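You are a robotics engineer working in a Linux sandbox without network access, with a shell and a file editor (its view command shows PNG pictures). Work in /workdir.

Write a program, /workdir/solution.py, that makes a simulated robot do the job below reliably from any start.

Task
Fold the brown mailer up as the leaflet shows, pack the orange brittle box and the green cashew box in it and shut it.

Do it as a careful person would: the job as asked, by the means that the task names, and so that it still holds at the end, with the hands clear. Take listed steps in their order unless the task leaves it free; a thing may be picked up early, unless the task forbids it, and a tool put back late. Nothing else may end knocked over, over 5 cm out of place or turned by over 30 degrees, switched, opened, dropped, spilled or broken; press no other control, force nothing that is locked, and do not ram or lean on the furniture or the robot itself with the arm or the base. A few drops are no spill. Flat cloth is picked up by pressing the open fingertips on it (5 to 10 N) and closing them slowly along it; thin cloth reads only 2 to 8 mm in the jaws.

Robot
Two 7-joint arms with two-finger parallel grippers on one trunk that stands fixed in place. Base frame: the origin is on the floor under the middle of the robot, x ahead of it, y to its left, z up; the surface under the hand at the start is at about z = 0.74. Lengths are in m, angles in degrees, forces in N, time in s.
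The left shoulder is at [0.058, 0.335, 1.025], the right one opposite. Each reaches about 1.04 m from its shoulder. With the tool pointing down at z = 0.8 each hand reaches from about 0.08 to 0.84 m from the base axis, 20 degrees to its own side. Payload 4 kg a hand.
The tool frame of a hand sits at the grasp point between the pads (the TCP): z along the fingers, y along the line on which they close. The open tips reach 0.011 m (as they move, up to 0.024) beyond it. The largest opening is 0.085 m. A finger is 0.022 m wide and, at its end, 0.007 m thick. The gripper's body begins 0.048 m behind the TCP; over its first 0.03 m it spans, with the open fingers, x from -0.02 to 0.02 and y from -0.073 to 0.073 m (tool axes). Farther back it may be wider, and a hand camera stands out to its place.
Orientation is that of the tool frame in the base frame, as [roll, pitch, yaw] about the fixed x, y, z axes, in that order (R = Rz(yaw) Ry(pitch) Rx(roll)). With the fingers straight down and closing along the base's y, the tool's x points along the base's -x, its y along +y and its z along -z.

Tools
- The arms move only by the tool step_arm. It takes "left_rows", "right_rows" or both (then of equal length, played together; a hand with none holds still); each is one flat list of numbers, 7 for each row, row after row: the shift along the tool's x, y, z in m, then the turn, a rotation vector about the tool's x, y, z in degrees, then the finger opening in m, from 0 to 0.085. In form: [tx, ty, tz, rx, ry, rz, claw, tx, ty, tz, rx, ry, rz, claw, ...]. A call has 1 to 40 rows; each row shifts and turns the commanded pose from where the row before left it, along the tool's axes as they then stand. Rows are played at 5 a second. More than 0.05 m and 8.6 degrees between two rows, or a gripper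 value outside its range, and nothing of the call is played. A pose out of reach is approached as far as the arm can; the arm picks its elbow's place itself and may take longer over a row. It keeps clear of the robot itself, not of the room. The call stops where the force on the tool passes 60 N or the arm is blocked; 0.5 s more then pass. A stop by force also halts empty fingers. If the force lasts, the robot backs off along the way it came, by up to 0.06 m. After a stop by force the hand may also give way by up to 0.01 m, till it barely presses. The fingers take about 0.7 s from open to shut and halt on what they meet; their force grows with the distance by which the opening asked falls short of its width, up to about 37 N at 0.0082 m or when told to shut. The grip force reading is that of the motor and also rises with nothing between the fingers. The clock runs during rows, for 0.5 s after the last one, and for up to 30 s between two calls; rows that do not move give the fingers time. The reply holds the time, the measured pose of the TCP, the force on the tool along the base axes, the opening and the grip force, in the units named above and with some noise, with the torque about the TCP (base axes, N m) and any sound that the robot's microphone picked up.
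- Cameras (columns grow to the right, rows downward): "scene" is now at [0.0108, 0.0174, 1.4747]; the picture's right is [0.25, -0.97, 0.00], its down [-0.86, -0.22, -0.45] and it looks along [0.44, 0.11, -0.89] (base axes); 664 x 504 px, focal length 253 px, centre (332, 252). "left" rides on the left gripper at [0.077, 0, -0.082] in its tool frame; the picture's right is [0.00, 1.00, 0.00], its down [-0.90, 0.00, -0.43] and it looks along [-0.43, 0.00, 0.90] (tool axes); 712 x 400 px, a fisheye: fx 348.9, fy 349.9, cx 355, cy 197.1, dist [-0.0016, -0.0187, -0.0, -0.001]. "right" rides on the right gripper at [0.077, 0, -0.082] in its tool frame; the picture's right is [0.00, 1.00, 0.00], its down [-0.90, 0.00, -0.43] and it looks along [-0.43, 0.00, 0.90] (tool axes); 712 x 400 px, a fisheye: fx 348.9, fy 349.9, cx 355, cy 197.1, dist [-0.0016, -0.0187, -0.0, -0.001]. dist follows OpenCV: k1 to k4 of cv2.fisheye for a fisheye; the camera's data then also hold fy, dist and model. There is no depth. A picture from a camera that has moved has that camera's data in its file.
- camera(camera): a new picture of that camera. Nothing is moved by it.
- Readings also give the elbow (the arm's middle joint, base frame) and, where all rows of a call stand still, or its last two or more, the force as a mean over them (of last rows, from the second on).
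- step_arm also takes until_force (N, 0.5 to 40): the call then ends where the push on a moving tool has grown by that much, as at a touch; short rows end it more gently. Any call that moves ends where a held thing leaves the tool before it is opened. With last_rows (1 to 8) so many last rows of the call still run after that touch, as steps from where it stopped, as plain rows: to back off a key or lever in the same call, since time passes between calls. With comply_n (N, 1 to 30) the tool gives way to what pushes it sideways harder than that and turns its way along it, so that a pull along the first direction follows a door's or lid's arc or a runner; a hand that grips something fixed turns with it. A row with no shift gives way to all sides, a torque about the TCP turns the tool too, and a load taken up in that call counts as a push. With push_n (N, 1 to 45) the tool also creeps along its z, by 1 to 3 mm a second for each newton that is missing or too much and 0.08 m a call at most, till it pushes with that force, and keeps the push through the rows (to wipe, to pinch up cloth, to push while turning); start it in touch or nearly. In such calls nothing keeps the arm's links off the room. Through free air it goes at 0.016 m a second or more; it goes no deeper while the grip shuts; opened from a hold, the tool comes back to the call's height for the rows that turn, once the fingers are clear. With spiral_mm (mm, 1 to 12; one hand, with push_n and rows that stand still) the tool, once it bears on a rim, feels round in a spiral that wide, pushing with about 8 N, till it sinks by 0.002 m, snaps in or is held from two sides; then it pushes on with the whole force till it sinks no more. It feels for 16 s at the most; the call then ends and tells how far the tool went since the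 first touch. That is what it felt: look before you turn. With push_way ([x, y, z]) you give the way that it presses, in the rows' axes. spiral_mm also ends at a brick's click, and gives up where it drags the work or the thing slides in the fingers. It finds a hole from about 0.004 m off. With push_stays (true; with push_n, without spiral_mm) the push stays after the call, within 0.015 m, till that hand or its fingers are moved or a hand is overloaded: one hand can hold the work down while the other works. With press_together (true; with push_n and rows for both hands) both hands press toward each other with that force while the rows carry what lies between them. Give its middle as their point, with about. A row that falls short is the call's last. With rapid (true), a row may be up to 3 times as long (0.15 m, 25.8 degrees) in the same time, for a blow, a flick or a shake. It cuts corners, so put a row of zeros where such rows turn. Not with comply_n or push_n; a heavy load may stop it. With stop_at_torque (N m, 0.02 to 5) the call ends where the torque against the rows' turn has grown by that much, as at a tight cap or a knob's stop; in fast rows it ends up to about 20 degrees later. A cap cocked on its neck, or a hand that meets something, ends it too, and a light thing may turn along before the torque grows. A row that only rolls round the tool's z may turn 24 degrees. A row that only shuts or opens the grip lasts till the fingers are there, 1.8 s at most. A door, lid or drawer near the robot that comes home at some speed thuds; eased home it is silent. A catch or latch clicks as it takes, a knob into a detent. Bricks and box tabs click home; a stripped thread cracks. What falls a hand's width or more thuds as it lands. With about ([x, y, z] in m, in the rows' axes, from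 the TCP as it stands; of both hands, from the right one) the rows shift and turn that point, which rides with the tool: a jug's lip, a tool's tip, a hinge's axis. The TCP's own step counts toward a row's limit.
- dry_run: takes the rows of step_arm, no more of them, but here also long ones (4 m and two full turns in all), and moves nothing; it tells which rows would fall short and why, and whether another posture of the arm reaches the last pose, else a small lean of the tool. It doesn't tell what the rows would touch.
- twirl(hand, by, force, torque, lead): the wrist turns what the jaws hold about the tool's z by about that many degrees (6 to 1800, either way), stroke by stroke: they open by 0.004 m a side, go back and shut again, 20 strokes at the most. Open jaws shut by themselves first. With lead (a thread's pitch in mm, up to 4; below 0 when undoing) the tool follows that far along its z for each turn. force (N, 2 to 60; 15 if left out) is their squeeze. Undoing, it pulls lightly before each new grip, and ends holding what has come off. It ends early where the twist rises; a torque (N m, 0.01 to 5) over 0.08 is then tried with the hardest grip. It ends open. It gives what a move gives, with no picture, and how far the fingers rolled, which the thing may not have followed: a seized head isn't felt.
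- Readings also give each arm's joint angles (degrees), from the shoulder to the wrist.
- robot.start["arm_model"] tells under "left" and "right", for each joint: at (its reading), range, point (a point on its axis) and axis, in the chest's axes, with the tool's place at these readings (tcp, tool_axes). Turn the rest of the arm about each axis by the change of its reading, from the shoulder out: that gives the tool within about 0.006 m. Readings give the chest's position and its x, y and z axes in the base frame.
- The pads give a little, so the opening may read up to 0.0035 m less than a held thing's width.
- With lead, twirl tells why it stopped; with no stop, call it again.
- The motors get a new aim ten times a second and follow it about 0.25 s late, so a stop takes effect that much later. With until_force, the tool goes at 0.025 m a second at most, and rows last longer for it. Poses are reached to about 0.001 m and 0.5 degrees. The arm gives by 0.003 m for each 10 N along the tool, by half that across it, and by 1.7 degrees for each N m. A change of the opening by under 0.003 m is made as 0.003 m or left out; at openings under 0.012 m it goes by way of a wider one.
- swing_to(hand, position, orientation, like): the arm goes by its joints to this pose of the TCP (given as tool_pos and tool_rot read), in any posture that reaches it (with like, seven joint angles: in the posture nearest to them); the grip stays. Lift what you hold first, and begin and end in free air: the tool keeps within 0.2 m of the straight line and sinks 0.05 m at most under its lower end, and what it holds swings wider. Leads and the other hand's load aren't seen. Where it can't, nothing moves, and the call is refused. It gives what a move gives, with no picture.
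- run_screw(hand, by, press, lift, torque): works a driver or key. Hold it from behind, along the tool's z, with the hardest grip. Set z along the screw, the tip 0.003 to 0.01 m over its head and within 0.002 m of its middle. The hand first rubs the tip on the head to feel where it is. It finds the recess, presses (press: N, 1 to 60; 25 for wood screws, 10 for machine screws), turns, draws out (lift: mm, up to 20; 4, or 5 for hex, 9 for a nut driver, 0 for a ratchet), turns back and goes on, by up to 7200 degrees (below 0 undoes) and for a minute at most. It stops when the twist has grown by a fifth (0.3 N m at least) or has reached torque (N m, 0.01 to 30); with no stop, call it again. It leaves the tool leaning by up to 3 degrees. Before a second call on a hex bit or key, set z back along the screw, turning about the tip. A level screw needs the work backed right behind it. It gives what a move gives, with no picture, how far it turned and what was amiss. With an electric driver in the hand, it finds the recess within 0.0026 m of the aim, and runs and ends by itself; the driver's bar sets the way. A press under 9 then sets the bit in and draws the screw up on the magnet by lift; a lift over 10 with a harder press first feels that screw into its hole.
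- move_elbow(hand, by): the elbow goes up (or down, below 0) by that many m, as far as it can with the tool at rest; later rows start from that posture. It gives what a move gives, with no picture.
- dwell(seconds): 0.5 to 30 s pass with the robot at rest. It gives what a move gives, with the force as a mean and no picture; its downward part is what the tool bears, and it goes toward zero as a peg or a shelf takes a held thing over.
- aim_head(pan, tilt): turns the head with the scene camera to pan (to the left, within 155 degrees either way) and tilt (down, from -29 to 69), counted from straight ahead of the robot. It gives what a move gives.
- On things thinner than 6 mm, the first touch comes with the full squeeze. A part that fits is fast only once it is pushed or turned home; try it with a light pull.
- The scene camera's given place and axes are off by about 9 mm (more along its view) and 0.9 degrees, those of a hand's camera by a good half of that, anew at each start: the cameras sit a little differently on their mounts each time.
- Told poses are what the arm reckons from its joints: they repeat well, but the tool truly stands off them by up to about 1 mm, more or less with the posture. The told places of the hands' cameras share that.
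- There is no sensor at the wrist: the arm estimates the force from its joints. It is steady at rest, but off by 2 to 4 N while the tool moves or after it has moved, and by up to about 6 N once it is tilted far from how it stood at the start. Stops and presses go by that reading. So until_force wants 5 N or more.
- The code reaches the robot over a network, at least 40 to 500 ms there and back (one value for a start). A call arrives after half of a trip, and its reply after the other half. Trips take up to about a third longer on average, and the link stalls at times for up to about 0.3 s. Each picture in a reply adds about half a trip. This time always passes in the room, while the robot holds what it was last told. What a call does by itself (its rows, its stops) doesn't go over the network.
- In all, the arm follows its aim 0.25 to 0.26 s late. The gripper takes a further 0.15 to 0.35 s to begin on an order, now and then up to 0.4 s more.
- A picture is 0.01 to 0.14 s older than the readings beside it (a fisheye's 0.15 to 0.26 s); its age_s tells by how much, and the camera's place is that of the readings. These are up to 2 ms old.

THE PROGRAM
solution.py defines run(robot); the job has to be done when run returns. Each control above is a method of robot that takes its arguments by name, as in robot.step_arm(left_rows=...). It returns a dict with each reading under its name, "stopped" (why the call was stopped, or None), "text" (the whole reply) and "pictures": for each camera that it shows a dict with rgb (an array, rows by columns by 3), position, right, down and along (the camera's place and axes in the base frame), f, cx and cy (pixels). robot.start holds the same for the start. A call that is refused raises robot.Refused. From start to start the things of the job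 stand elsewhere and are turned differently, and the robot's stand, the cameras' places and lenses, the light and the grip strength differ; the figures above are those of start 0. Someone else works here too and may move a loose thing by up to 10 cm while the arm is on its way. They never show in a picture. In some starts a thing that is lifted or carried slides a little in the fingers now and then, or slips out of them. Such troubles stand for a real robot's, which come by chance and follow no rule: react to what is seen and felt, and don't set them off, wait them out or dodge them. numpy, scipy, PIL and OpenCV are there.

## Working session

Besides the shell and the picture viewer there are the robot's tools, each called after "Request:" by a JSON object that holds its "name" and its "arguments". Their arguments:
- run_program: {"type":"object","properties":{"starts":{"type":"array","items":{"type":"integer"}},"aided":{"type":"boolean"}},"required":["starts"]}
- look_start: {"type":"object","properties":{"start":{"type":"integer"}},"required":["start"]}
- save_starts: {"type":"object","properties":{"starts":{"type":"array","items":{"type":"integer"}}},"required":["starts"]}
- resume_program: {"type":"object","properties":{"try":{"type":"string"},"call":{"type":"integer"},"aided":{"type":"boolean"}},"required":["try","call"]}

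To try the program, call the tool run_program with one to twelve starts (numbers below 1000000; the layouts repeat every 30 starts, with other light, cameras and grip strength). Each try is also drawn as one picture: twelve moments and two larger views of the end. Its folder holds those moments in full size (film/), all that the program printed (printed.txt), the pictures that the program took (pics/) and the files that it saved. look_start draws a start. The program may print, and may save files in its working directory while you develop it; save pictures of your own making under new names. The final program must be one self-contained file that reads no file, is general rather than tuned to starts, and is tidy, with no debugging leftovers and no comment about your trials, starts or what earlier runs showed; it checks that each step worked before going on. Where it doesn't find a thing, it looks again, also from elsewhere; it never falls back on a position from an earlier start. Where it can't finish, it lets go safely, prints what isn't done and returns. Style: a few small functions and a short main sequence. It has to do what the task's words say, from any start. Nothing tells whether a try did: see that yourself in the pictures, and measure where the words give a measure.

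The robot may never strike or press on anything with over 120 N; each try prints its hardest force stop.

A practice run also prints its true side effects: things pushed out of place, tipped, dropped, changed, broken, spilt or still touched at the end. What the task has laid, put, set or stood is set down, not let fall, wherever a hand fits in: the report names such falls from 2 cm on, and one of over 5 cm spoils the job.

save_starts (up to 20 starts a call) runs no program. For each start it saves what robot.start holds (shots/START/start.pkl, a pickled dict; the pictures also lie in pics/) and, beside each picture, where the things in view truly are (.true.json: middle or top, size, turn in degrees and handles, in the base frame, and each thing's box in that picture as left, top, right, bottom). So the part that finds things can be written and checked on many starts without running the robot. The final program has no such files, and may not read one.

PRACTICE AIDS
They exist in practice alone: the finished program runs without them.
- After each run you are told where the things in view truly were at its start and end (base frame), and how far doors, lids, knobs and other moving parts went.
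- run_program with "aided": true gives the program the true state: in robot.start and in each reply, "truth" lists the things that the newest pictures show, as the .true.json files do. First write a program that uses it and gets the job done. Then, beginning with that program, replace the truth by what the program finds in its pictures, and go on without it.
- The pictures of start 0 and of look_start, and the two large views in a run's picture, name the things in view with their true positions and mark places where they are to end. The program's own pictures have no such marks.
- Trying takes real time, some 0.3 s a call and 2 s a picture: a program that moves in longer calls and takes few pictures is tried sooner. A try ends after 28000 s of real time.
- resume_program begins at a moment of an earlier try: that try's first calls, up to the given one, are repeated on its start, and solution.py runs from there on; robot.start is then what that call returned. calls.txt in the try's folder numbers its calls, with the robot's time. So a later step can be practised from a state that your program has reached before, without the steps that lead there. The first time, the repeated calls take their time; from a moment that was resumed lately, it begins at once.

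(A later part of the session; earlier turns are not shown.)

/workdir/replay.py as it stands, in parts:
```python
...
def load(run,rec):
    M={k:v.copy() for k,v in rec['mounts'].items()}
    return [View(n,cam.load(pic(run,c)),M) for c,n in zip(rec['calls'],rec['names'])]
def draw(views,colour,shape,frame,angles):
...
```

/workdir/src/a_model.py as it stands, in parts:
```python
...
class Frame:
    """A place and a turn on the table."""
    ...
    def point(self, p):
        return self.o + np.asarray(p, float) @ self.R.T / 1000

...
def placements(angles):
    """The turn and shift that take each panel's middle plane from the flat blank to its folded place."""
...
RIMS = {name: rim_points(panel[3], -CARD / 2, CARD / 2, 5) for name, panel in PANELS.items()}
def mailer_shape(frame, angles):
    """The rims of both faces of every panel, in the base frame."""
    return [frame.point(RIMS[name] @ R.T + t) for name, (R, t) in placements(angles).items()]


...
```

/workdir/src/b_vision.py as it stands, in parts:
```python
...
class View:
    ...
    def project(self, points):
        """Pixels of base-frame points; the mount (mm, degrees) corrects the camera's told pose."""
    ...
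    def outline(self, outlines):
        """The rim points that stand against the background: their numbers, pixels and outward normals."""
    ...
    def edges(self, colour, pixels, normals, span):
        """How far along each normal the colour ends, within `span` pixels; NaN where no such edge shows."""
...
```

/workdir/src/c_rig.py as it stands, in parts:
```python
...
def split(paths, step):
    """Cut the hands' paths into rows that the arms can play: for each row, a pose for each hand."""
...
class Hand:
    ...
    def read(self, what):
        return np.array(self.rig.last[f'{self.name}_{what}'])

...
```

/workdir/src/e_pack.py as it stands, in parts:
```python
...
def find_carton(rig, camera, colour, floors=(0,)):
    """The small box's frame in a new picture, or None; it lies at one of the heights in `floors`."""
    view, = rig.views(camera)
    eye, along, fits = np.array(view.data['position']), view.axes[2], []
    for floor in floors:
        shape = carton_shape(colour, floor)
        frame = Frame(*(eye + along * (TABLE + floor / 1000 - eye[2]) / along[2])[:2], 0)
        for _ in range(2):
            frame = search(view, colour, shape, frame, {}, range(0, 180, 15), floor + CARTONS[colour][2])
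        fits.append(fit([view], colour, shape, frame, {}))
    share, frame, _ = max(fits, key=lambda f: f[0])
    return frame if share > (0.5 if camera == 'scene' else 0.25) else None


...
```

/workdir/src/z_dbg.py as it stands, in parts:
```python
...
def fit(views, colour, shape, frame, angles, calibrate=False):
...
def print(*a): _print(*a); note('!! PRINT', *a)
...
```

```bash
cd /workdir && cat replay.py sheet.py; grep -E "fit brown|mounts" runs/065_start23/log.txt | cut -c1-120 | head -30
```

```text
"""replay.py RUN [index ...]: redo recorded fits offline; with indices, draw them."""
import sys,glob,pickle,cam
S={}; exec(''.join(open(f).read() for f in sorted(glob.glob('src/[a-y]_*.py'))),S); globals().update({k:v for k,v in S.items() if not k.startswith('__')})
def pic(run,call):
    calls=[int(l.split()[0]) for l in open(run+'/calls.txt') if l.split()[-1]=='camera']
    pics=sorted(glob.glob(run+'/pics/*.png'),key=lambda p:int(p.split('/')[-1].split('_')[0]))
    return pics[calls.index(call)-len(calls)]
def load(run,rec):
    M={k:v.copy() for k,v in rec['mounts'].items()}
    return [View(n,cam.load(pic(run,c)),M) for c,n in zip(rec['calls'],rec['names'])]
def draw(views,colour,shape,frame,angles):
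    ims=[]
    for v in views:
        im=v.data['rgb'][:,:,::-1].copy(); im[v.clear==0]=im[v.clear==0]//2+np.uint8([60,0,0])
        n,p,nr=v.outline(shape(frame,angles)); o=v.edges(colour,p,nr,3)
        for q,x in zip(p,o): cv2.circle(im,tuple(np.round(q).astype(int)),1,(0,255,0) if abs(x)<2 else (0,0,255),-1)
        ims.append(cv2.copyMakeBorder(im[:400],0,0,0,712-im.shape[1],0))
    ims+=[ims[0]*0]*(-len(ims)%3)
    return np.vstack([np.hstack(ims[i:i+3]) for i in range(0,len(ims),3)])
if __name__=='__main__':
    run=glob.glob(f'runs/{sys.argv[1]}*')[0]; R=pickle.load(open(run+'/fits.pkl','rb')); ims=[]
    for i,rec in enumerate(R):
        if sys.argv[2:] and str(i) not in sys.argv[2:]: continue
        V=load(run,rec); shape=mailer_shape if rec['colour']=='brown' else carton_shape(rec['colour'])
        sh,f,a=fit(V,rec['colour'],shape,Frame(*rec['frame']),rec['angles'],not rec['angles'] and rec['colour']=='brown')
        t=rec['true']
        print(i,rec['calls'],f'{sh:.2f}',t and ((f.o[:2]-t[:2])*1000).round(1),t and round((f.yaw-t[2]+90)%180-90,1),' '.join(f"{k}={v:.0f}/{rec['now'].get(k,-99):.0f}" for k,v in a.items()))
        if sys.argv[2:]: ims.append(draw(V,rec['colour'],shape,f,a))
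    if ims: cv2.imwrite('m.png',np.vstack(ims))
"""sheet.py RUN call... : side-by-side pictures with those call numbers (as in log.txt)."""
import sys,cv2,glob,numpy as np
run=glob.glob(f'runs/{sys.argv[1]}*')[0]
ims=[cv2.imread(glob.glob(f'{run}/pics/{int(c)+1:03d}_*.png')[0]) for c in sys.argv[2:]]
ims=[cv2.copyMakeBorder(i[:400],0,0,0,712-i.shape[1],0) for i in ims]
n=min(3,len(ims)); ims+=[ims[0]*0]*(-len(ims)%n)
cv2.imwrite('m.png',np.vstack([np.hstack(ims[i:i+n]) for i in range(0,len(ims),n)]))
    fit brown [6, 7, 8] share 0.92 err -11,-1 y0.0  0.5s
    fit brown [12, 13, 14] share 0.95 err -14,1 y-0.1  0.5s
    fit brown [18, 19, 20] share 0.93 err -13,4 y-0.2  0.5s
    fit brown [24, 25, 26] share 0.90 err -12,7 y-0.1  0.4s
    fit brown [30, 31, 32] share 0.92 err -3,11 y-0.0  0.4s
    fit brown [36, 37, 38] share 0.93 err 1,11 y0.0  0.4s
    fit brown [42, 43, 44] share 0.94 err 2,11 y-0.1  0.4s
    fit brown [48, 49, 50] share 0.92 err 3,10 y-0.1  0.4s
    fit brown [52, 53, 54, 56, 57] share 0.86 err 1,-0 y0.0  0.6s
    mounts {'scene': [2.33, -11.72, 26.84, 0.35, -1.02, 0.35], 'left': [3.31, 2.36, -7.74, -0.56, -0.14, 0.57], 'right':
    fit brown [59, 60, 61] share 0.75 err 1,-0 y-0.1  0.1s
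    fit brown [74, 75, 76] share 0.82 err 0,-0 y0.1 B=18/17 rbe=9/11 0.2s
    fit brown [74, 75, 76] share 0.82 err 0,-0 y0.1 B=18/17 rbe=9/11 0.2s
    fit brown [74, 75, 76] share 0.83 err 0,-0 y0.1 B=18/17 rbe=7/11 0.2s
    fit brown [86, 87, 88] share 0.79 err -0,-0 y-0.0 B=81/80 rbe=4/4 0.2s
    fit brown [86, 87, 88] share 0.79 err -0,-0 y-0.0 B=80/80 rbe=4/4 0.2s
    fit brown [86, 87, 88] share 0.57 err 4,-0 y0.0 B=13/80 rbe=10/4 0.2s
    fit brown [101, 102, 103] share 0.80 err 2,-0 y0.2 B=80/79 rbe=3/4 F=15/16 0.2s
    fit brown [101, 102, 103] share 0.80 err 2,-0 y0.1 B=80/79 rbe=3/4 F=14/16 0.2s
    fit brown [101, 102, 103] share 0.79 err 2,0 y0.1 B=80/79 rbe=3/4 F=13/16 0.2s
    fit brown [112, 113, 114] share 0.87 err 0,1 y0.1 B=78/78 rbe=3/4 F=81/82 0.2s
    fit brown [112, 113, 114] share 0.71 err 1,1 y0.1 B=79/78 rbe=3/4 F=55/82 0.2s
    fit brown [112, 113, 114] share 0.59 err 1,1 y0.1 B=78/78 rbe=3/4 F=16/82 0.2s
    fit brown [128, 129, 130] share 0.86 err 0,0 y0.2 B=74/73 rbe=86/87 F=78/78 rfe=88/90 0.2s
    fit brown [128, 129, 130] share 0.84 err 0,0 y0.1 B=74/73 rbe=51/87 F=78/78 rfe=49/90 0.2s
    fit brown [128, 129, 130] share 0.83 err 1,-0 y0.2 B=74/73 rbe=3/87 F=78/78 rfe=-1/90 0.2s
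    fit brown [144, 145, 146] share 0.86 err 1,0 y0.2 B=75/74 rbe=86/87 F=78/78 rfe=88/90 lbe=85/87 lfe=88/88 0.3s
    fit brown [144, 145, 146] share 0.82 err -0,0 y0.1 B=75/74 rbe=85/87 F=78/78 rfe=88/90 lbe=49/87 lfe=48/88 0.3s
    fit brown [144, 145, 146] share 0.81 err -1,0 y0.1 B=75/74 rbe=84/87 F=78/78 rfe=88/90 lbe=0/87 lfe=0/88 0.2s
    fit brown [151, 152, 153] share 0.87 err 0,-0 y0.2 B=75/74 rbe=86/87 F=78/78 rfe=88/90 lbe=85/87 lfe=88/88 0.2s
```

```bash
cd /workdir && grep -E "fit brown" runs/065_start23/log.txt | cut -c1-62 | awk '{k=$3} k!=p{print} {p=k}' | tail -16; python3 - <<'P'
import pickle
R=pickle.load(open('runs/065_start23/fits.pkl','rb'))
print([(i,r['calls'][0]) for i,r in enumerate(R) if r['calls'][0] in (308,273)])
P
```

```text
    fit brown [144, 145, 146] share 0.86 err 1,0 y0.2 B=75/74 
    fit brown [151, 152, 153] share 0.87 err 0,-0 y0.2 B=75/74
    fit brown [162, 163, 164] share 0.87 err -2,-0 y-0.2 B=75/
    fit brown [182, 183, 184] share 0.87 err 4,0 y0.2 B=90/90 
    fit brown [190, 191, 192] share 0.87 err 4,0 y0.2 B=90/90 
    fit brown [201, 202, 203] share 0.84 err 4,1 y0.5 B=90/90 
    fit brown [225, 226, 227] share 0.87 err 3,0 y0.4 B=90/90 
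    fit brown [243, 244, 245] share 0.87 err 4,0 y0.4 B=90/90 
    fit brown [261, 262, 263] share 0.87 err 4,0 y0.4 B=90/90 
    fit brown [273, 274, 275] share 0.87 err 4,-0 y0.1 B=91/90
    fit brown [289, 290, 291] share 0.85 err -3,1 y-0.1 B=89/8
    fit brown [308, 309, 310] share 0.82 err -3,1 y-0.1 B=89/8
    fit brown [324, 325, 326] share 0.81 err -4,1 y-0.2 B=89/8
    fit brown [340, 341, 342] share 0.80 err -3,1 y-0.1 B=89/8
    fit brown [356, 357, 358] share 0.80 err -3,1 y-0.2 B=89/8
    fit brown [372, 373, 374] share 0.81 err -3,0 y-0.2 B=89/8
[(58, 273), (59, 273), (60, 273), (64, 308), (65, 308), (66, 308)]
```

```bash
cd /workdir && python3 replay.py 065_start23 58 64 65 && python3 -c "
import cv2; im=cv2.imread('m.png'); print(im.shape)"
```

```text
58 [273, 274, 275] 0.87 [ 0.  -3.6] 0.1 back=91/90 right back ear=82/90 front=88/90 right front ear=81/90 left back ear=85/90 left front ear=84/90 right outer=90/90 right inner=89/87 right top=91/92 left outer=83/90 left inner=89/89 left top=91/90 flap=77/77
64 [308, 309, 310] 0.82 [0.5 3.1] -0.1 back=89/89 right back ear=85/90 front=89/90 right front ear=85/90 left back ear=89/90 left front ear=88/90 right outer=83/90 right inner=89/88 right top=91/92 left outer=89/90 left inner=89/89 left top=91/90 flap=76/77 right wing=89/90 left wing=94/91
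65 [308, 309, 310] 0.84 [0.5 3.2] -0.0 back=89/89 right back ear=85/90 front=89/90 right front ear=85/90 left back ear=89/90 left front ear=89/90 right outer=83/90 right inner=89/88 right top=91/92 left outer=89/90 left inner=89/89 left top=91/90 flap=76/77 right wing=89/90 left wing=52/91
(1200, 2136, 3)
```

View /workdir/m.png

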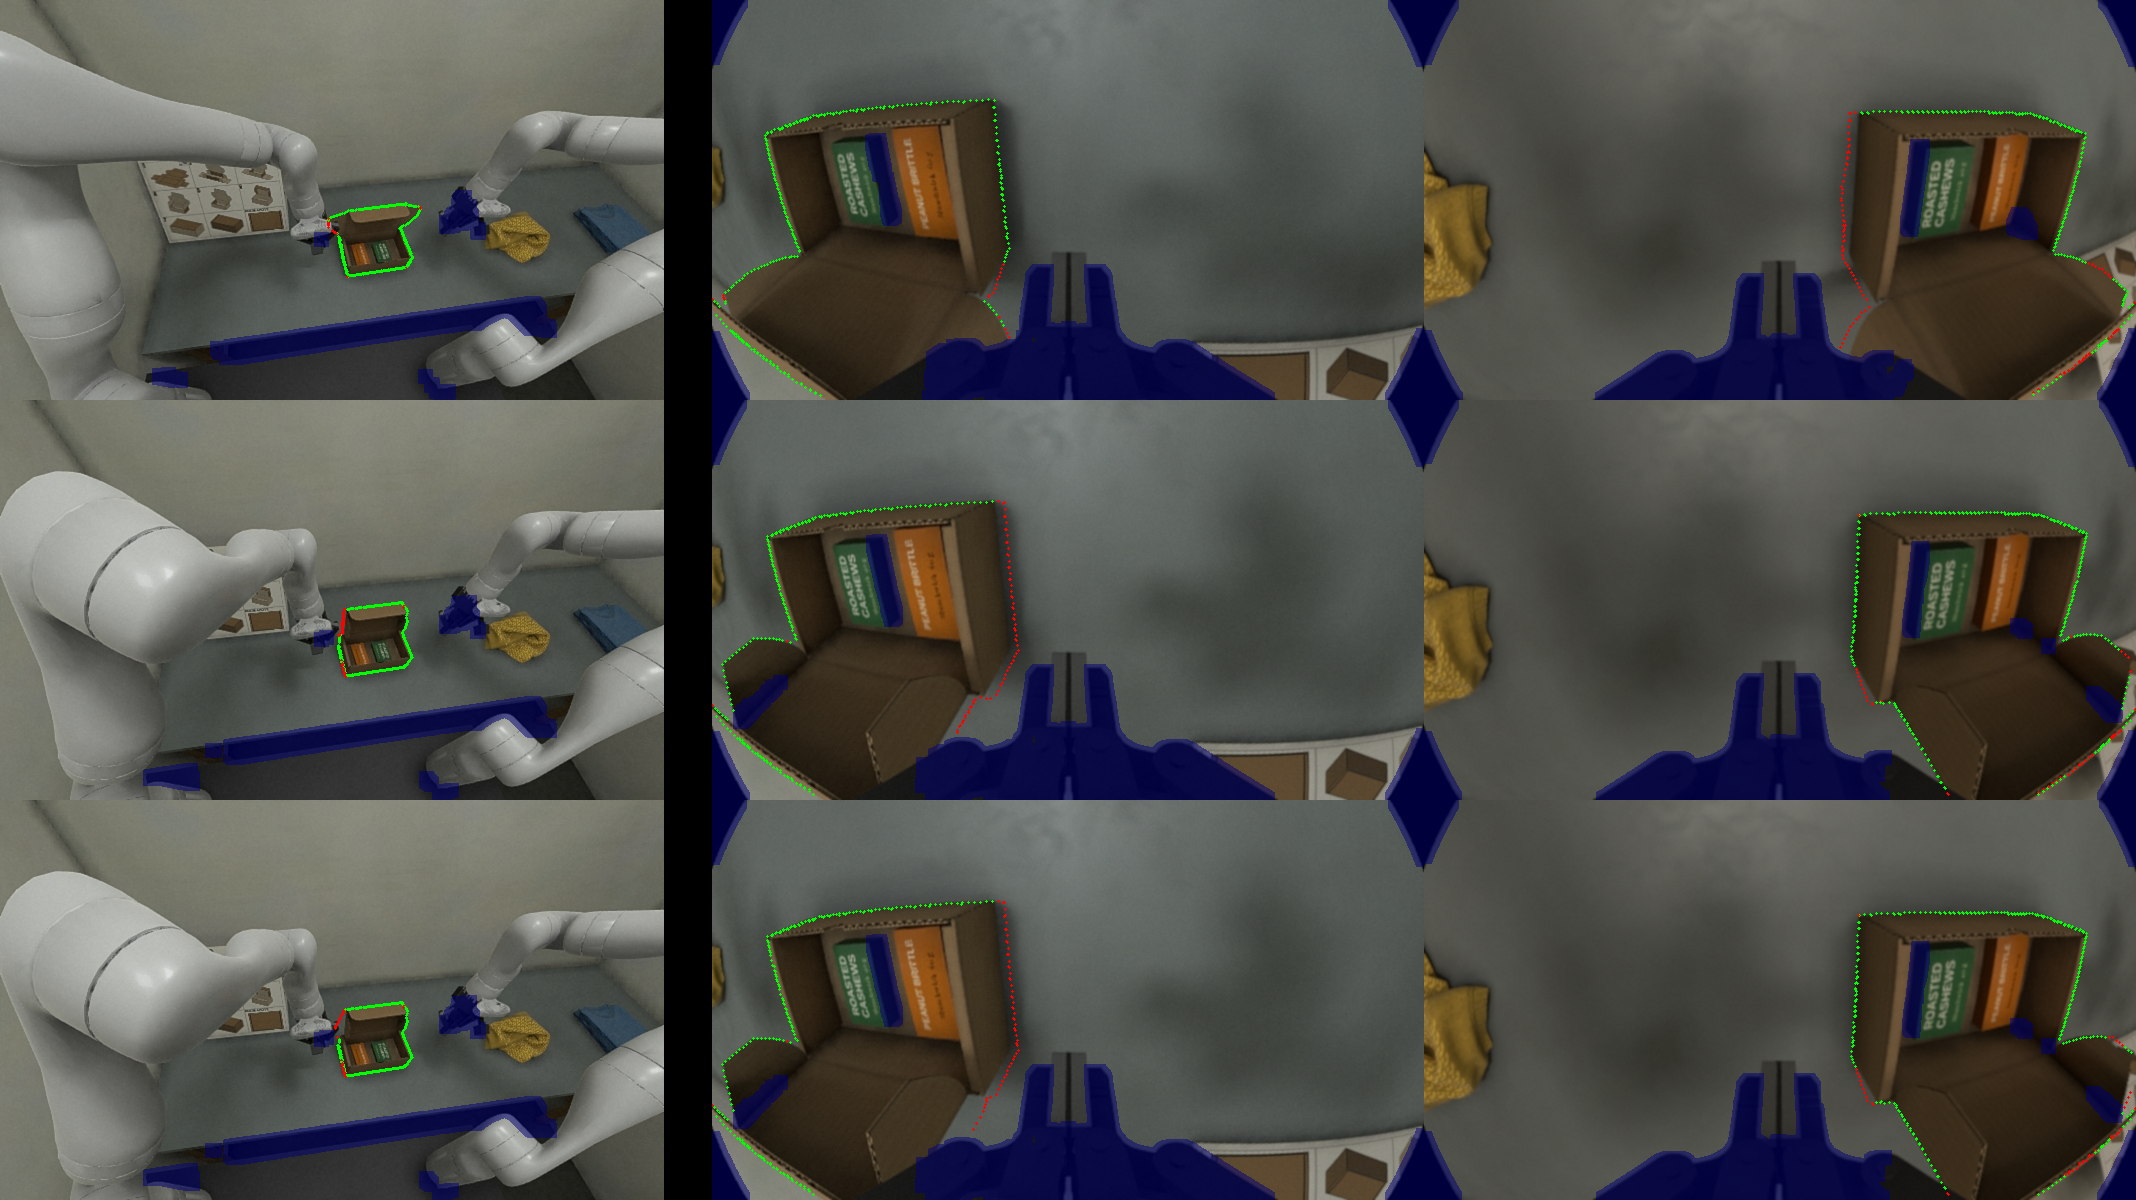

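```bash
cd /workdir && for d in runs/06[25]_start* runs/059_start*; do echo "$d $(grep -A2 -E 'fit brown \[[0-9]+, [0-9]+, [0-9]+, ' $d/log.txt | grep -oE 'share [0-9.]+' | tr '\n' ' ') $(grep mounts $d/log.txt | cut -c12-)"; done; python3 - <<'P'
import sys; sys.argv=['x']
exec(open('replay.py').read().split("if __name__")[0])
run='runs/065_start23'; R=pickle.load(open(run+'/fits.pkl','rb'))
i=[k for k,r in enumerate(R) if len(r['calls'])==5][0]; rec=R[i]; print(i,rec)
V=load(run,rec); f=Frame(*rec['true'])
sh,f,a=fit(V,'brown',mailer_shape,f,{})
cv2.imwrite('m.png',draw(V,'brown',mailer_shape,f,a))
P
```

```text
runs/062_start11 share 0.91  {'scene': [-2.79, -0.74, -6.43, 0.03, -0.93, -0.64], 'left': [-2.77, -1.29, -5.17, 0.33, 0.15, -0.22], 'right': [-1.88, -0.93, 0.33, -0.07, 0.14, -0.97]}
runs/062_start12 share 0.92  {'scene': [3.56, -6.61, 16.54, 0.14, -0.08, -0.12], 'left': [-0.72, 0.93, 4.0, -0.16, -0.31, -0.48], 'right': [0.79, 3.58, 2.33, 0.11, 0.38, -0.61]}
runs/062_start23 share 0.87  {'scene': [2.54, -11.83, 27.3, 0.36, -1.02, 0.37], 'left': [3.34, 2.26, -7.81, -0.55, -0.13, 0.59], 'right': [-3.79, 5.95, -6.05, 0.08, 0.36, -0.25]}
runs/062_start26 share 0.92  {'scene': [2.84, -8.56, 24.85, -0.34, -0.71, -0.66], 'left': [-1.61, 1.9, 1.69, -0.6, -0.32, 0.65], 'right': [-1.2, -3.8, 3.48, -0.62, -0.05, -0.16]}
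runs/062_start29 share 0.92  {'scene': [-3.01, 1.37, -8.84, 0.04, -0.42, 0.7], 'left': [-4.54, -0.54, -3.5, 0.21, -0.95, 0.3], 'right': [0.08, -3.23, 3.81, 0.04, 0.24, -0.22]}
runs/062_start3 share 0.92  {'scene': [-0.81, -7.09, 16.01, -0.25, -1.23, -0.8], 'left': [0.45, -4.15, 0.85, 0.11, 0.03, -0.43], 'right': [1.04, 2.82, -2.26, -0.42, -0.33, -0.31]}
runs/065_start23 share 0.86  {'scene': [2.33, -11.72, 26.84, 0.35, -1.02, 0.35], 'left': [3.31, 2.36, -7.74, -0.56, -0.14, 0.57], 'right': [-4.09, 6.19, -6.49, 0.09, 0.39, -0.29]}
runs/065_start26 share 0.92  {'scene': [2.81, -8.65, 24.76, -0.35, -0.72, -0.68], 'left': [-1.16, 1.69, 1.77, -0.64, -0.36, 0.67], 'right': [-1.28, -3.43, 3.23, -0.61, -0.05, -0.17]}
runs/065_start3 share 0.92  {'scene': [-1.01, -7.14, 15.83, -0.25, -1.24, -0.81], 'left': [-0.33, -4.2, 0.9, 0.08, 0.1, -0.41], 'right': [1.0, 2.72, -2.18, -0.41, -0.31, -0.3]}
runs/065_start5 share 0.88  {'scene': [4.33, -8.97, 30.39, -0.31, -0.78, 0.18], 'left': [1.12, 2.67, -1.82, -0.21, -0.15, 0.14], 'right': [1.0, 0.47, -6.51, -0.27, -0.17, 0.46]}
runs/065_start7 share 0.89  {'scene': [6.77, -2.49, 18.8, -0.5, 0.29, -0.68], 'left': [3.62, 3.16, 3.05, 0.3, 0.11, 0.78], 'right': [-6.26, -3.79, -0.07, 0.66, 0.43, 0.23]}
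runs/065_start9 share 0.91  {'scene': [-0.32, -2.85, -0.35, 0.23, -0.54, -0.12], 'left': [8.68, 0.39, -0.27, 0.02, -0.21, 0.69], 'right': [-0.84, 3.49, -6.0, 0.38, -0.61, 0.3]}
runs/059_start1 share 0.90  {'scene': [5.52, -8.17, 13.42, 1.13, 0.23, -0.07], 'left': [0.02, 3.02, 8.23, -0.8, 0.12, 0.02], 'right': [-0.35, 2.91, -4.28, -0.23, 0.1, 0.66]}
runs/059_start10 share 0.91  {'scene': [3.51, -5.82, 14.15, 0.02, 0.24, 0.79], 'left': [6.75, -1.29, -6.61, 0.11, -0.07, 0.86], 'right': [-0.73, -3.07, -0.75, -0.1, -0.24, -0.09]}
runs/059_start21 share 0.93  {'scene': [2.33, -4.16, 8.85, -0.43, -0.07, -0.03], 'left': [-0.97, 1.16, -7.96, -0.08, -0.18, 0.17], 'right': [1.75, -1.66, 5.77, 0.13, 0.04, 0.7]}
runs/059_start22 share 0.89  {'scene': [6.22, -3.24, 11.6, 0.2, 0.4, -0.27], 'left': [-3.45, 1.8, -5.76, 0.04, -0.05, 0.03], 'right': [-5.32, -3.09, 0.7, 0.33, 0.03, 0.1]}
runs/059_start6 share 0.92  {'scene': [6.11, -4.32, 15.56, -0.29, 0.21, -0.53], 'left': [-2.24, 4.82, 9.67, -0.93, 0.0, 0.03], 'right': [-0.84, -0.07, -10.24, -0.0, -0.45, 0.31]}
runs/059_start8 share 0.89  {'scene': [4.1, -1.39, 15.0, -1.11, -0.02, 0.33], 'left': [-2.41, 0.44, -7.73, -0.42, -0.2, 0.29], 'right': [-0.06, -0.96, 0.4, 0.11, -0.08, 0.02]}
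8 {'calls': [52, 53, 54, 56, 57], 'names': ['scene', 'left', 'right', 'left', 'right'], 'colour': 'brown', 'frame': (np.float64(0.45108299769072496), np.float64(-0.23139555888127303), np.float64(268.87948468531425)), 'angles': {}, 'mounts': {'scene': array([  2.33105804, -11.72241315,  26.84260902,   0.35391461,
        -1.02045867,   0.35392929]), 'left': array([ 3.31285693,  2.36274241, -7.73806497, -0.56146779, -0.14468529,
        0.57437099]), 'right': array([-4.08779727,  6.18884605, -6.49496642,  0.09361855,  0.3873407 ,
       -0.29482066])}, 'true': (np.float64(0.441), np.float64(-0.228), np.float64(-91.06048027613618)), 'now': {'front': 0.1, 'back': -0.0, 'lid': -0.0, 'flap': 0.3, 'left front ear': 0.1, 'left back ear': 0.4, 'left outer': 0.0, 'left top': 0.5, 'left inner': 0.0, 'left wing': 0.6, 'right front ear': 0.2, 'right back ear': 0.3, 'right outer': -0.0, 'right top': 1.0, 'right inner': 0.0, 'right wing': 0.4}}
```

View /workdir/m.png

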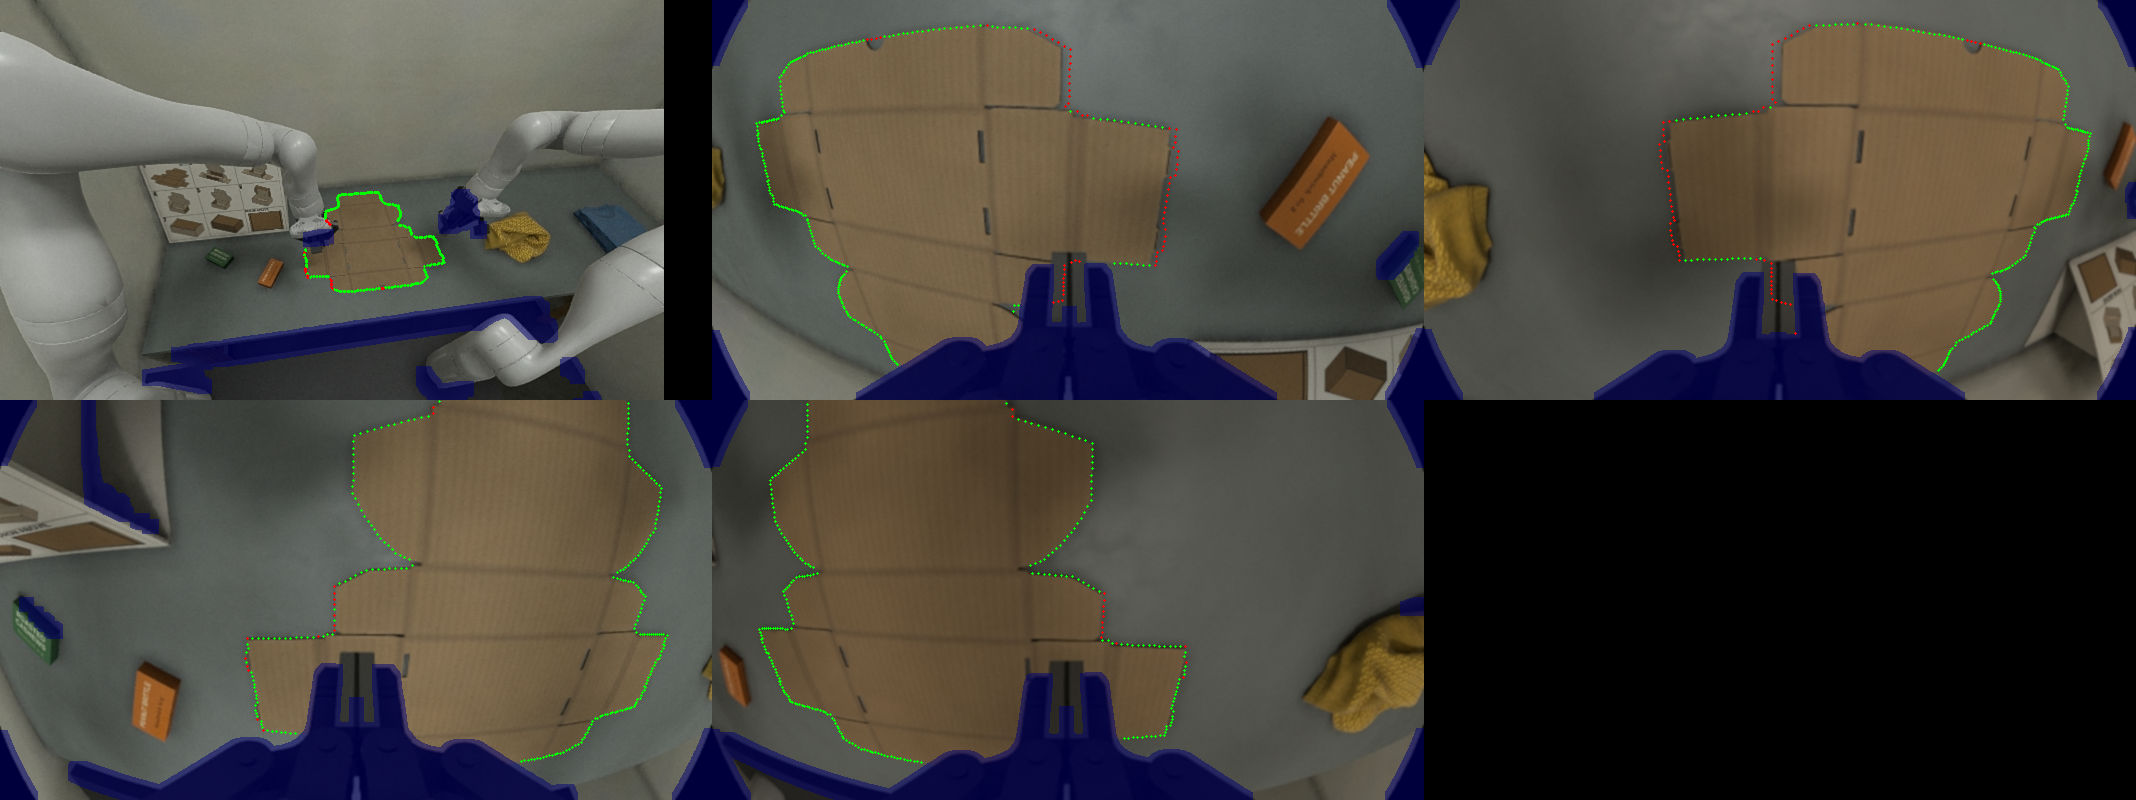

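```bash
cd /workdir && cat > cal.py <<'P'
import sys
exec(open('replay.py').read().split("if __name__")[0])
def calib(V, frame, extra='', spans=(16,12,8,5,3,3), nfev=6, robust=6, wide=1):
    names=['scene','left','right']
    n=6*3
    prior=np.r_[frame.o[:2]*1000,frame.yaw,np.zeros(n),np.zeros(9),0]
    sp=np.r_[100,100,30,np.tile(np.array([3,3,3,.4,.4,.4])*wide,3),np.tile([.01 if 'f' in extra else 1e-7]+[2 if 'c' in extra else 1e-7]*2,3),3 if 'z' in extra else 1e-7]
    base=[dict(v.data) for v in V]
    def unpack(x):
        V[0].mounts.update(zip(names,x[3:3+n].reshape(-1,6)))
        for v,b in zip(V,base):
            s,cx,cy=x[3+n:-1].reshape(3,3)[names.index(v.name)]
            v.data=dict(b,f=b['f']*(1+s),fy=b.get('fy',b['f'])*(1+s),cx=b['cx']+cx,cy=b['cy']+cy)
        f=Frame(x[0]/1000,x[1]/1000,x[2]); f.o=f.o+[0,0,x[-1]/1000]
        return f,{}
    def misfit(x,m,scale):
        P=np.concatenate(mailer_shape(*unpack(x)),1).reshape(-1,3)
        g=np.concatenate([((v.project(P[k])-t)*nr).sum(1) for v,k,t,nr in m])
        return np.r_[g/(1+(g/scale)**2)**.25,(x-prior)/sp]
    x=prior.copy()
    for span in spans:
        O,m,offs=mailer_shape(*unpack(x)),[],[]
        for v in V:
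            k,p,nr=v.outline(O); o=v.edges('brown',p,nr,span); ok=~np.isnan(o)
            m.append((v,k[ok],(p+nr*o[:,None])[ok],nr[ok])); offs+=list(o)
        x=least_squares(misfit,x,args=(m,span/robust),x_scale=sp,max_nfev=nfev).x
    f,_=unpack(x); offs=np.array(offs)
    for v,b in zip(V,base): v.data=b
    return (np.abs(offs)<2).mean(),np.sqrt(np.nanmean(offs**2)),f,x
def get(run):
    R=pickle.load(open(run+'/fits.pkl','rb')); i=[k for k,r in enumerate(R) if len(r['calls'])==5][0]
    return R,i,load(run,R[i])
if __name__=='__main__':
  np.set_printoptions(suppress=True,precision=2,linewidth=200)
  for run in sys.argv[1:]:
    R,i,V=get(run); t=R[i]['true']; print(run)
    for kw in [{},dict(spans=(16,16,16,12,12,8,8,5,3,3),nfev=20),dict(robust=1,nfev=20),dict(extra='f'),dict(extra='z'),dict(extra='fc')]:
        sh,rms,f,x=calib(V,Frame(*R[i]['frame']),**kw)
        print('  ',kw,f'{sh:.3f} rms {rms:.2f}',((f.o[:2]-t[:2])*1000).round(1),'L',x[9:15],'R',x[15:21],'f',x[21:30:3]*100,'z',x[-1].round(1))
P
python3 cal.py runs/065_start23 runs/065_start5 runs/065_start3
```

```text
runs/065_start23
   {} 0.862 rms 0.93 [-0.  -0.8] L [ 3.06  2.32 -7.64 -0.57 -0.13  0.58] R [-4.38  6.23 -6.57  0.1   0.41 -0.29] f [-0.  0.  0.] z 0.0
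   {'spans': (16, 16, 16, 12, 12, 8, 8, 5, 3, 3), 'nfev': 20} 0.863 rms 0.94 [-0. -1.] L [ 2.73  2.29 -7.51 -0.57 -0.1   0.59] R [-4.7   6.3  -6.69  0.11  0.43 -0.28] f [-0.  0.  0.] z 0.0
   {'robust': 1, 'nfev': 20} 0.875 rms 0.91 [-0.  -1.4] L [ 2.11  2.43 -7.23 -0.54 -0.06  0.59] R [-5.35  6.46 -6.73  0.12  0.48 -0.26] f [-0.  0.  0.] z 0.0
   {'extra': 'f'} 0.884 rms 0.90 [-0.   0.9] L [ 5.26  2.68 -3.42 -0.48 -0.27  0.53] R [-1.99  6.07 -6.21  0.08  0.23 -0.31] f [-4.19  1.04 -0.1 ] z 0.0
   {'extra': 'z'} 0.869 rms 1.07 [-0.1 -0.9] L [ 2.   -2.1   2.45 -0.54  0.03  0.58] R [-3.68  1.67  3.34  0.1   0.29 -0.28] f [-0.  0.  0.] z 10.5
   {'extra': 'fc'} 0.896 rms 0.83 [-0.1  1.3] L [ 6.02  2.98 -3.57 -0.29  0.26  0.52] R [-1.41  5.96 -6.63  0.12  0.22 -0.31] f [-4.28  1.07 -0.23] z 0.0
runs/065_start5
   {} 0.883 rms 1.01 [-0.9 -0.8] L [ 0.88  2.67 -1.73 -0.21 -0.13  0.15] R [ 0.74  0.45 -6.6  -0.27 -0.15  0.46] f [-0.  0.  0.] z 0.0
   {'spans': (16, 16, 16, 12, 12, 8, 8, 5, 3, 3), 'nfev': 20} 0.884 rms 1.01 [-0.9 -0.5] L [ 1.23  2.68 -1.86 -0.21 -0.16  0.14] R [ 1.11  0.49 -6.46 -0.27 -0.18  0.46] f [-0.  0.  0.] z 0.0
   {'robust': 1, 'nfev': 20} 0.891 rms 1.00 [-1.  -0.4] L [ 0.89  2.98 -1.79 -0.16 -0.13  0.12] R [ 1.88  0.51 -6.23 -0.25 -0.25  0.46] f [-0.  0.  0.] z 0.0
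   {'extra': 'f'} 0.892 rms 0.97 [-1.  -0.8] L [ 0.81  2.65 -1.13 -0.2  -0.12  0.14] R [ 0.82  0.54 -4.54 -0.24 -0.17  0.48] f [-4.57  0.12  0.44] z 0.0
   {'extra': 'z'} 0.895 rms 1.04 [-1.  -0.6] L [ 0.81  0.24  3.62 -0.19 -0.09  0.13] R [ 1.63 -1.83 -1.05 -0.24 -0.27  0.49] f [-0. -0.  0.] z 5.8
   {'extra': 'fc'} 0.893 rms 0.92 [-1.  -0.5] L [ 1.3   2.86 -1.47 -0.32  0.11  0.13] R [ 1.18  0.42 -4.35 -0.02 -0.11  0.47] f [-4.57  0.1   0.43] z 0.0
runs/065_start3
   {} 0.916 rms 0.92 [-1.3 -0.1] L [-0.34 -4.21  0.9   0.08  0.1  -0.41] R [ 1.    2.73 -2.16 -0.41 -0.31 -0.3 ] f [-0.  0.  0.] z 0.0
   {'spans': (16, 16, 16, 12, 12, 8, 8, 5, 3, 3), 'nfev': 20} 0.917 rms 0.93 [-1.3 -0.2] L [-0.41 -4.19  0.92  0.08  0.1  -0.41] R [ 0.96  2.73 -2.18 -0.41 -0.31 -0.3 ] f [-0.  0.  0.] z 0.0
   {'robust': 1, 'nfev': 20} 0.917 rms 0.96 [-1.4  0.1] L [-0.45 -4.11  0.83  0.1   0.09 -0.45] R [ 1.91  2.76 -2.06 -0.4  -0.38 -0.3 ] f [-0.  0.  0.] z 0.0
   {'extra': 'f'} 0.917 rms 0.93 [-1.3  0.1] L [-0.07 -4.17  1.2   0.08  0.08 -0.43] R [ 1.29  2.68 -2.09 -0.41 -0.34 -0.3 ] f [-2.23  0.08 -0.01] z 0.0
   {'extra': 'z'} 0.931 rms 0.90 [-1.3  0.1] L [-0.21 -5.98  4.73  0.09  0.12 -0.43] R [ 1.56  0.91  1.93 -0.4  -0.39 -0.29] f [-0. -0. -0.] z 4.2
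   {'extra': 'fc'} 0.920 rms 0.95 [-1.3  0.2] L [ 0.12 -4.19  1.79  0.35  0.18 -0.43] R [ 1.56  2.6  -2.15 -0.36 -0.32 -0.3 ] f [-2.41  0.22 -0.04] z 0.0
```

```bash
cd /workdir && python3 - <<'P'
import json,glob
for s in (0,3,5,23,26,7,22):
    for c in ('left','right','scene'):
        f=glob.glob(f'shots/{s}/pics/*{c}.json')[0]; d=json.load(open(f))
        print(s,c,{k:d[k] for k in d if k in('f','fy','cx','cy','dist')})
P
python3 - <<'P'
exec(open('cal.py').read().split("if __name__=='__main__':\n  np")[0])
np.set_printoptions(suppress=True,precision=2,linewidth=200)
for run in ('runs/065_start23','runs/065_start3','runs/065_start5'):
    R,i,V=get(run); t=R[i]['true']; print(run,t)
    for v in V[1:]:
        for kw in ({},dict(extra='f')):
            sh,rms,f,x=calib([v],Frame(*R[i]['frame']),wide=1,spans=(16,16,12,8,5,3,3),nfev=20,robust=2,**kw)
            j=['scene','left','right'].index(v.name)
            print('  ',v.name,f'{sh:.3f} rms {rms:.2f}',((f.o[:2]-t[:2])*1000).round(1),round((f.yaw-t[2]+90)%180-90,2),x[3+6*j:9+6*j],'f',x[21+3*j]*100)
P
```

```text
0 left {'f': 348.9, 'cx': 355.0, 'cy': 197.1, 'fy': 349.9, 'dist': [-0.0016, -0.0187, -0.0, -0.001]}
0 right {'f': 348.9, 'cx': 355.0, 'cy': 197.1, 'fy': 349.9, 'dist': [-0.0016, -0.0187, -0.0, -0.001]}
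0 scene {'f': 252.7, 'cx': 332.0, 'cy': 252.0}
3 left {'f': 348.9, 'cx': 355.0, 'cy': 197.1, 'fy': 349.9, 'dist': [-0.0016, -0.0187, -0.0, -0.001]}
3 right {'f': 348.9, 'cx': 355.0, 'cy': 197.1, 'fy': 349.9, 'dist': [-0.0016, -0.0187, -0.0, -0.001]}
3 scene {'f': 276.3, 'cx': 332.0, 'cy': 252.0}
5 left {'f': 348.9, 'cx': 355.0, 'cy': 197.1, 'fy': 349.9, 'dist': [-0.0016, -0.0187, -0.0, -0.001]}
5 right {'f': 348.9, 'cx': 355.0, 'cy': 197.1, 'fy': 349.9, 'dist': [-0.0016, -0.0187, -0.0, -0.001]}
5 scene {'f': 262.4, 'cx': 332.0, 'cy': 252.0}
23 left {'f': 348.9, 'cx': 355.0, 'cy': 197.1, 'fy': 349.9, 'dist': [-0.0016, -0.0187, -0.0, -0.001]}
23 right {'f': 348.9, 'cx': 355.0, 'cy': 197.1, 'fy': 349.9, 'dist': [-0.0016, -0.0187, -0.0, -0.001]}
23 scene {'f': 253.3, 'cx': 332.0, 'cy': 252.0}
26 left {'f': 348.9, 'cx': 355.0, 'cy': 197.1, 'fy': 349.9, 'dist': [-0.0016, -0.0187, -0.0, -0.001]}
26 right {'f': 348.9, 'cx': 355.0, 'cy': 197.1, 'fy': 349.9, 'dist': [-0.0016, -0.0187, -0.0, -0.001]}
26 scene {'f': 301.1, 'cx': 332.0, 'cy': 252.0}
7 left {'f': 348.9, 'cx': 355.0, 'cy': 197.1, 'fy': 349.9, 'dist': [-0.0016, -0.0187, -0.0, -0.001]}
7 right {'f': 348.9, 'cx': 355.0, 'cy': 197.1, 'fy': 349.9, 'dist': [-0.0016, -0.0187, -0.0, -0.001]}
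7 scene {'f': 330.3, 'cx': 332.0, 'cy': 252.0}
22 left {'f': 348.9, 'cx': 355.0, 'cy': 197.1, 'fy': 349.9, 'dist': [-0.0016, -0.0187, -0.0, -0.001]}
22 right {'f': 348.9, 'cx': 355.0, 'cy': 197.1, 'fy': 349.9, 'dist': [-0.0016, -0.0187, -0.0, -0.001]}
22 scene {'f': 303.4, 'cx': 332.0, 'cy': 252.0}
runs/065_start23 (np.float64(0.441), np.float64(-0.228), np.float64(-91.06048027613618))
   left 0.930 rms 0.71 [-1.9 -4.1] -0.16 [-1.64  3.67 -7.92 -0.46  0.51  0.33] f 2.500145285905566e-10
   left 0.926 rms 0.71 [-1.2 -4.9] -0.09 [-1.49  3.3  -7.12 -0.45  0.65  0.4 ] f 0.40957201847539254
   right 0.924 rms 0.71 [2.  2.6] 0.16 [ 1.73  4.09 -8.63  0.13 -0.38 -0.16] f 3.624800036409867e-10
   right 0.913 rms 0.71 [3.  3.8] 0.05 [ 1.54  3.57 -7.51  0.14 -0.58 -0.25] f 0.6160241338613065
   left 0.981 rms 0.74 [-0.  -1.6] -0.44 [-0.01  2.86 -6.1  -0.66  0.25  0.12] f -3.5443719826123415e-10
   left 0.981 rms 0.72 [ 0.9 -1.2] -0.39 [-0.03  3.42 -7.32 -0.71  0.35  0.17] f -0.44441838142335305
   right 0.971 rms 0.73 [-3.8  2.3] 0.38 [-0.07  3.48 -7.24  0.06  0.16  0.08] f -6.272049736411132e-10
   right 0.974 rms 0.72 [-2.   1.6] 0.3 [-0.05  4.46 -9.33 -0.04 -0.   -0.  ] f -0.7834023967661888
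runs/065_start3 (np.float64(0.446), np.float64(-0.229), np.float64(-90.24619183503178))
   left 0.925 rms 0.77 [-2.  -2.7] 0.56 [-0.06  0.13 -0.27  0.47  0.23  0.02] f 2.283884633947038e-10
   left 0.929 rms 0.77 [-1.3 -3.5] 0.62 [ 0.12 -0.29  0.59  0.47  0.36  0.08] f 0.41148088726925164
   right 0.924 rms 0.67 [1.  5.6] -0.21 [ 1.3   2.84 -6.07 -0.19 -0.91 -0.47] f 2.648522831183765e-10
   right 0.921 rms 0.67 [1.7 6.5] -0.28 [ 1.11  2.39 -5.11 -0.18 -1.06 -0.54] f 0.46736055567076307
   left 0.983 rms 0.78 [ 4.3 -2.5] 0.31 [-0.01 -1.31  2.74 -0.16 -0.21 -0.1 ] f -5.067422560592846e-10
   left 0.984 rms 0.76 [ 5.7 -1.8] 0.39 [ 0.   -0.35  0.74 -0.22 -0.03 -0.02] f -0.7271112273903212
   right 0.970 rms 0.76 [-2.2  0.3] 0.09 [ 0.    1.37 -2.94 -0.62 -0.16 -0.07] f -5.875699327477533e-10
   right 0.966 rms 0.71 [-0.5 -0.3] 0.01 [ 0.02  2.36 -5.1  -0.72 -0.32 -0.15] f -0.7818410889352262
runs/065_start5 (np.float64(0.432), np.float64(-0.226), np.float64(-92.24448333305129))
   left 0.928 rms 0.77 [ 1.  -5.4] 0.38 [-1.04  2.38 -5.02 -0.01  0.49  0.24] f 2.1099676050453994e-10
   left 0.928 rms 0.77 [ 1.5 -6. ] 0.44 [-0.92  2.08 -4.4  -0.01  0.59  0.28] f 0.30501962028112006
   right 0.912 rms 0.76 [-0.4  3.9] -0.47 [ 1.64  3.73 -7.82  0.01 -0.44 -0.21] f 4.5406132491957596e-10
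   right 0.912 rms 0.75 [0.8 5.4] -0.61 [ 1.34  2.96 -6.22  0.01 -0.71 -0.34] f 0.8211786875442106
   left 0.981 rms 0.70 [-2.2 -2.4] 0.23 [ 0.01  1.14 -2.39 -0.39 -0.2  -0.09] f -5.137041431271434e-10
   left 0.981 rms 0.69 [-0.8 -1.9] 0.29 [-0.    1.92 -4.07 -0.46 -0.06 -0.03] f -0.6151255345146939
   right 0.965 rms 0.81 [2.6 0.4] -0.25 [-0.02  2.2  -4.61 -0.32 -0.07 -0.03] f -5.470990311740682e-10
   right 0.977 rms 0.76 [ 4.4 -0.2] -0.32 [-0.01  3.19 -6.74 -0.42 -0.23 -0.11] f -0.7818349719589248
```

```bash
cd /workdir && cat > cal2.py <<'P'
import sys
from multiprocessing import Pool
exec(open('cal.py').read().split("if __name__=='__main__':\n  np")[0])
np.set_printoptions(suppress=True,precision=2,linewidth=220)
EX=dict(su=.02,sv=.02,bias=1,k1=.02,f=.02,z=5,arm=3,armx=3,fs=.03,vrot=.5)
def calib2(V,frame,use):
    names=['scene','left','right']; keys=list(EX)
    prior=np.r_[frame.o[:2]*1000,frame.yaw,np.zeros(18),np.zeros(len(keys))]
    sp=np.r_[100,100,30,6,6,20,.6,.6,.6,np.tile([4,4,4,.5,.5,.5],2),[EX[k] if k in use else 1e-7 for k in keys]]
    base=[dict(v.data) for v in V]
    def unpack(x):
        e=dict(zip(keys,x[21:])); V[0].mounts.update(zip(names,x[3:21].reshape(-1,6)))
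        for v,b in zip(V,base):
            if v.name=='scene': v.data=dict(b,f=b['f']*(1+e['fs'])); continue
            s=1 if v.name=='left' else -1
            v.data=dict(b,f=b['f']*(1+e['f']),fy=b['fy']*(1+e['f']),dist=[b['dist'][0]+e['k1'],*b['dist'][1:]],position=np.add(b['position'],[s*e['armx']/1000,s*e['arm']/1000,0]))
        f=Frame(x[0]/1000,x[1]/1000,x[2]); f.o=f.o+[0,0,e['z']/1000]
        return f,e,[f.point((RIMS[n]@R.T+t)*[1+e['su'],1+e['sv'],1]) for n,(R,t) in placements({}).items()]
    def gaps(x,m):
        f,e,O=unpack(x); P=np.concatenate(O,1).reshape(-1,3)
        return np.concatenate([((v.project(P[k])-t)*nr).sum(1)+e['bias'] for v,k,t,nr in m])
    def misfit(x,m,scale):
        g=gaps(x,m); return np.r_[g/(1+(g/scale)**2)**.25,(x-prior)/sp]
    x=prior.copy()
    for span in (16,12,8,8):
        O,m,offs=unpack(x)[2],[],[]
        for v in V:
            k,p,nr=v.outline(O); o=v.edges('brown',p,nr,span); ok=~np.isnan(o)
            m.append((v,k[ok],(p+nr*o[:,None])[ok],nr[ok])); offs+=list(o)
        x=least_squares(misfit,x,args=(m,span/4),x_scale=sp,max_nfev=8).x
    g=gaps(x,m); f,e,_=unpack(x)
    for v,b in zip(V,base): v.data=b
    return np.abs(g).mean(),(np.abs(g)>2).mean(),f,e
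USES=[(),('su','sv'),('bias',),('k1',),('f',),('z',),('arm',),('arm','armx'),('su','sv','bias'),('bias','arm'),('bias','k1','f'),tuple(EX)]
def one(run):
    R,i,V=get(run); t=R[i]['true']; out=[]
    for use in USES:
        a,b,f,e=calib2(V,Frame(*R[i]['frame']),use); out.append([a,b*100,*((f.o[:2]-t[:2])*1000),*[e[k]*(100 if EX[k]<.1 else 1) for k in EX]])
    return out
if __name__=='__main__':
    runs=sorted(glob.glob('runs/059_start*')+glob.glob('runs/062_start*')+['runs/065_start5','runs/065_start7','runs/065_start9'])
    O=np.array(Pool(6).map(one,runs)); print(list(EX))
    for j,u in enumerate(USES):
        sel=[0,1,2,3]+[4+list(EX).index(k) for k in u]
        print(u,'mean',O[:,j].mean(0)[sel],'sd',O[:,j].std(0)[sel],'| s23',O[runs.index('runs/062_start23'),j][sel])
P
nproc; time OMP_NUM_THREADS=1 python3 cal2.py
```

```text
2
['su', 'sv', 'bias', 'k1', 'f', 'z', 'arm', 'armx', 'fs', 'vrot']
() mean [ 0.73  7.92 -0.4  -0.49] sd [0.07 1.75 0.63 0.68] | s23 [ 0.89 10.96  0.28 -0.55]
('su', 'sv') mean [ 0.5   2.6  -0.32 -0.43 -1.08 -0.11] sd [0.02 0.43 0.67 0.64 0.28 0.29] | s23 [ 0.5   2.5   0.65 -0.69 -1.74 -0.81]
('bias',) mean [ 0.66  6.54 -0.31 -0.46 -1.04] sd [0.07 1.67 0.64 0.66 0.09] | s23 [ 0.82  9.68  0.44 -0.69 -1.18]
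('k1',) mean [ 0.73  7.13 -0.43 -0.48  0.41] sd [0.06 1.36 0.62 0.67 0.16] | s23 [ 0.87 10.16  0.2  -0.73  0.66]
('f',) mean [ 0.73  7.42 -0.43 -0.49  0.33] sd [0.06 1.5  0.62 0.68 0.22] | s23 [ 0.87 10.33  0.18 -0.79  0.75]
('z',) mean [ 0.59  3.58 -0.55 -0.47 14.93] sd [0.02 0.47 0.6  0.63 4.45] | s23 [ 0.59  3.42  0.07 -0.76 25.78]
('arm',) mean [ 0.6   3.32 -0.57 -0.47  1.47] sd [0.02 0.46 0.6  0.64 0.43] | s23 [ 0.6   3.47 -0.01 -0.8   2.46]
('arm', 'armx') mean [ 0.6   3.34 -0.57 -0.45  1.47  0.09] sd [0.02 0.44 0.6  0.48 0.43 0.91] | s23 [ 0.6   3.47 -0.01 -0.81  2.46 -0.04]
('su', 'sv', 'bias') mean [ 0.47  2.08 -0.29 -0.42 -0.96 -0.12 -0.46] sd [0.01 0.29 0.68 0.64 0.29 0.29 0.05] | s23 [ 0.47  2.14  0.69 -0.69 -1.61 -0.8  -0.45]
('bias', 'arm') mean [ 0.55  2.37 -0.5  -0.45 -0.69  1.22] sd [0.02 0.38 0.6  0.64 0.06 0.43] | s23 [ 0.54  2.14  0.1  -0.76 -0.68  2.21]
('bias', 'k1', 'f') mean [ 0.62  5.21 -0.34 -0.46 -1.05  1.86 -1.81] sd [0.07 1.2  0.62 0.65 0.15 0.18 0.36] | s23 [ 0.79  7.72  0.33 -0.76 -1.37  1.56 -0.92]
('su', 'sv', 'bias', 'k1', 'f', 'z', 'arm', 'armx', 'fs', 'vrot') mean [ 0.47  2.05 -0.34 -0.32 -0.89 -0.01 -0.45 -0.28  0.35  2.82 -0.13  0.34 -1.36  0.  ] sd [0.01 0.29 0.73 0.49 0.46 0.41 0.05 0.22 0.32 1.59 0.66 0.89 0.85 0.  ] | s23 [ 0.46  2.07  0.37 -0.59 -1.14 -0.22 -0.45 -0.48  0.7   7.13  0.07  0.28 -2.52  0.  ]
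real	1m5.577s
user	2m8.807s
sys	0m0.283s
```

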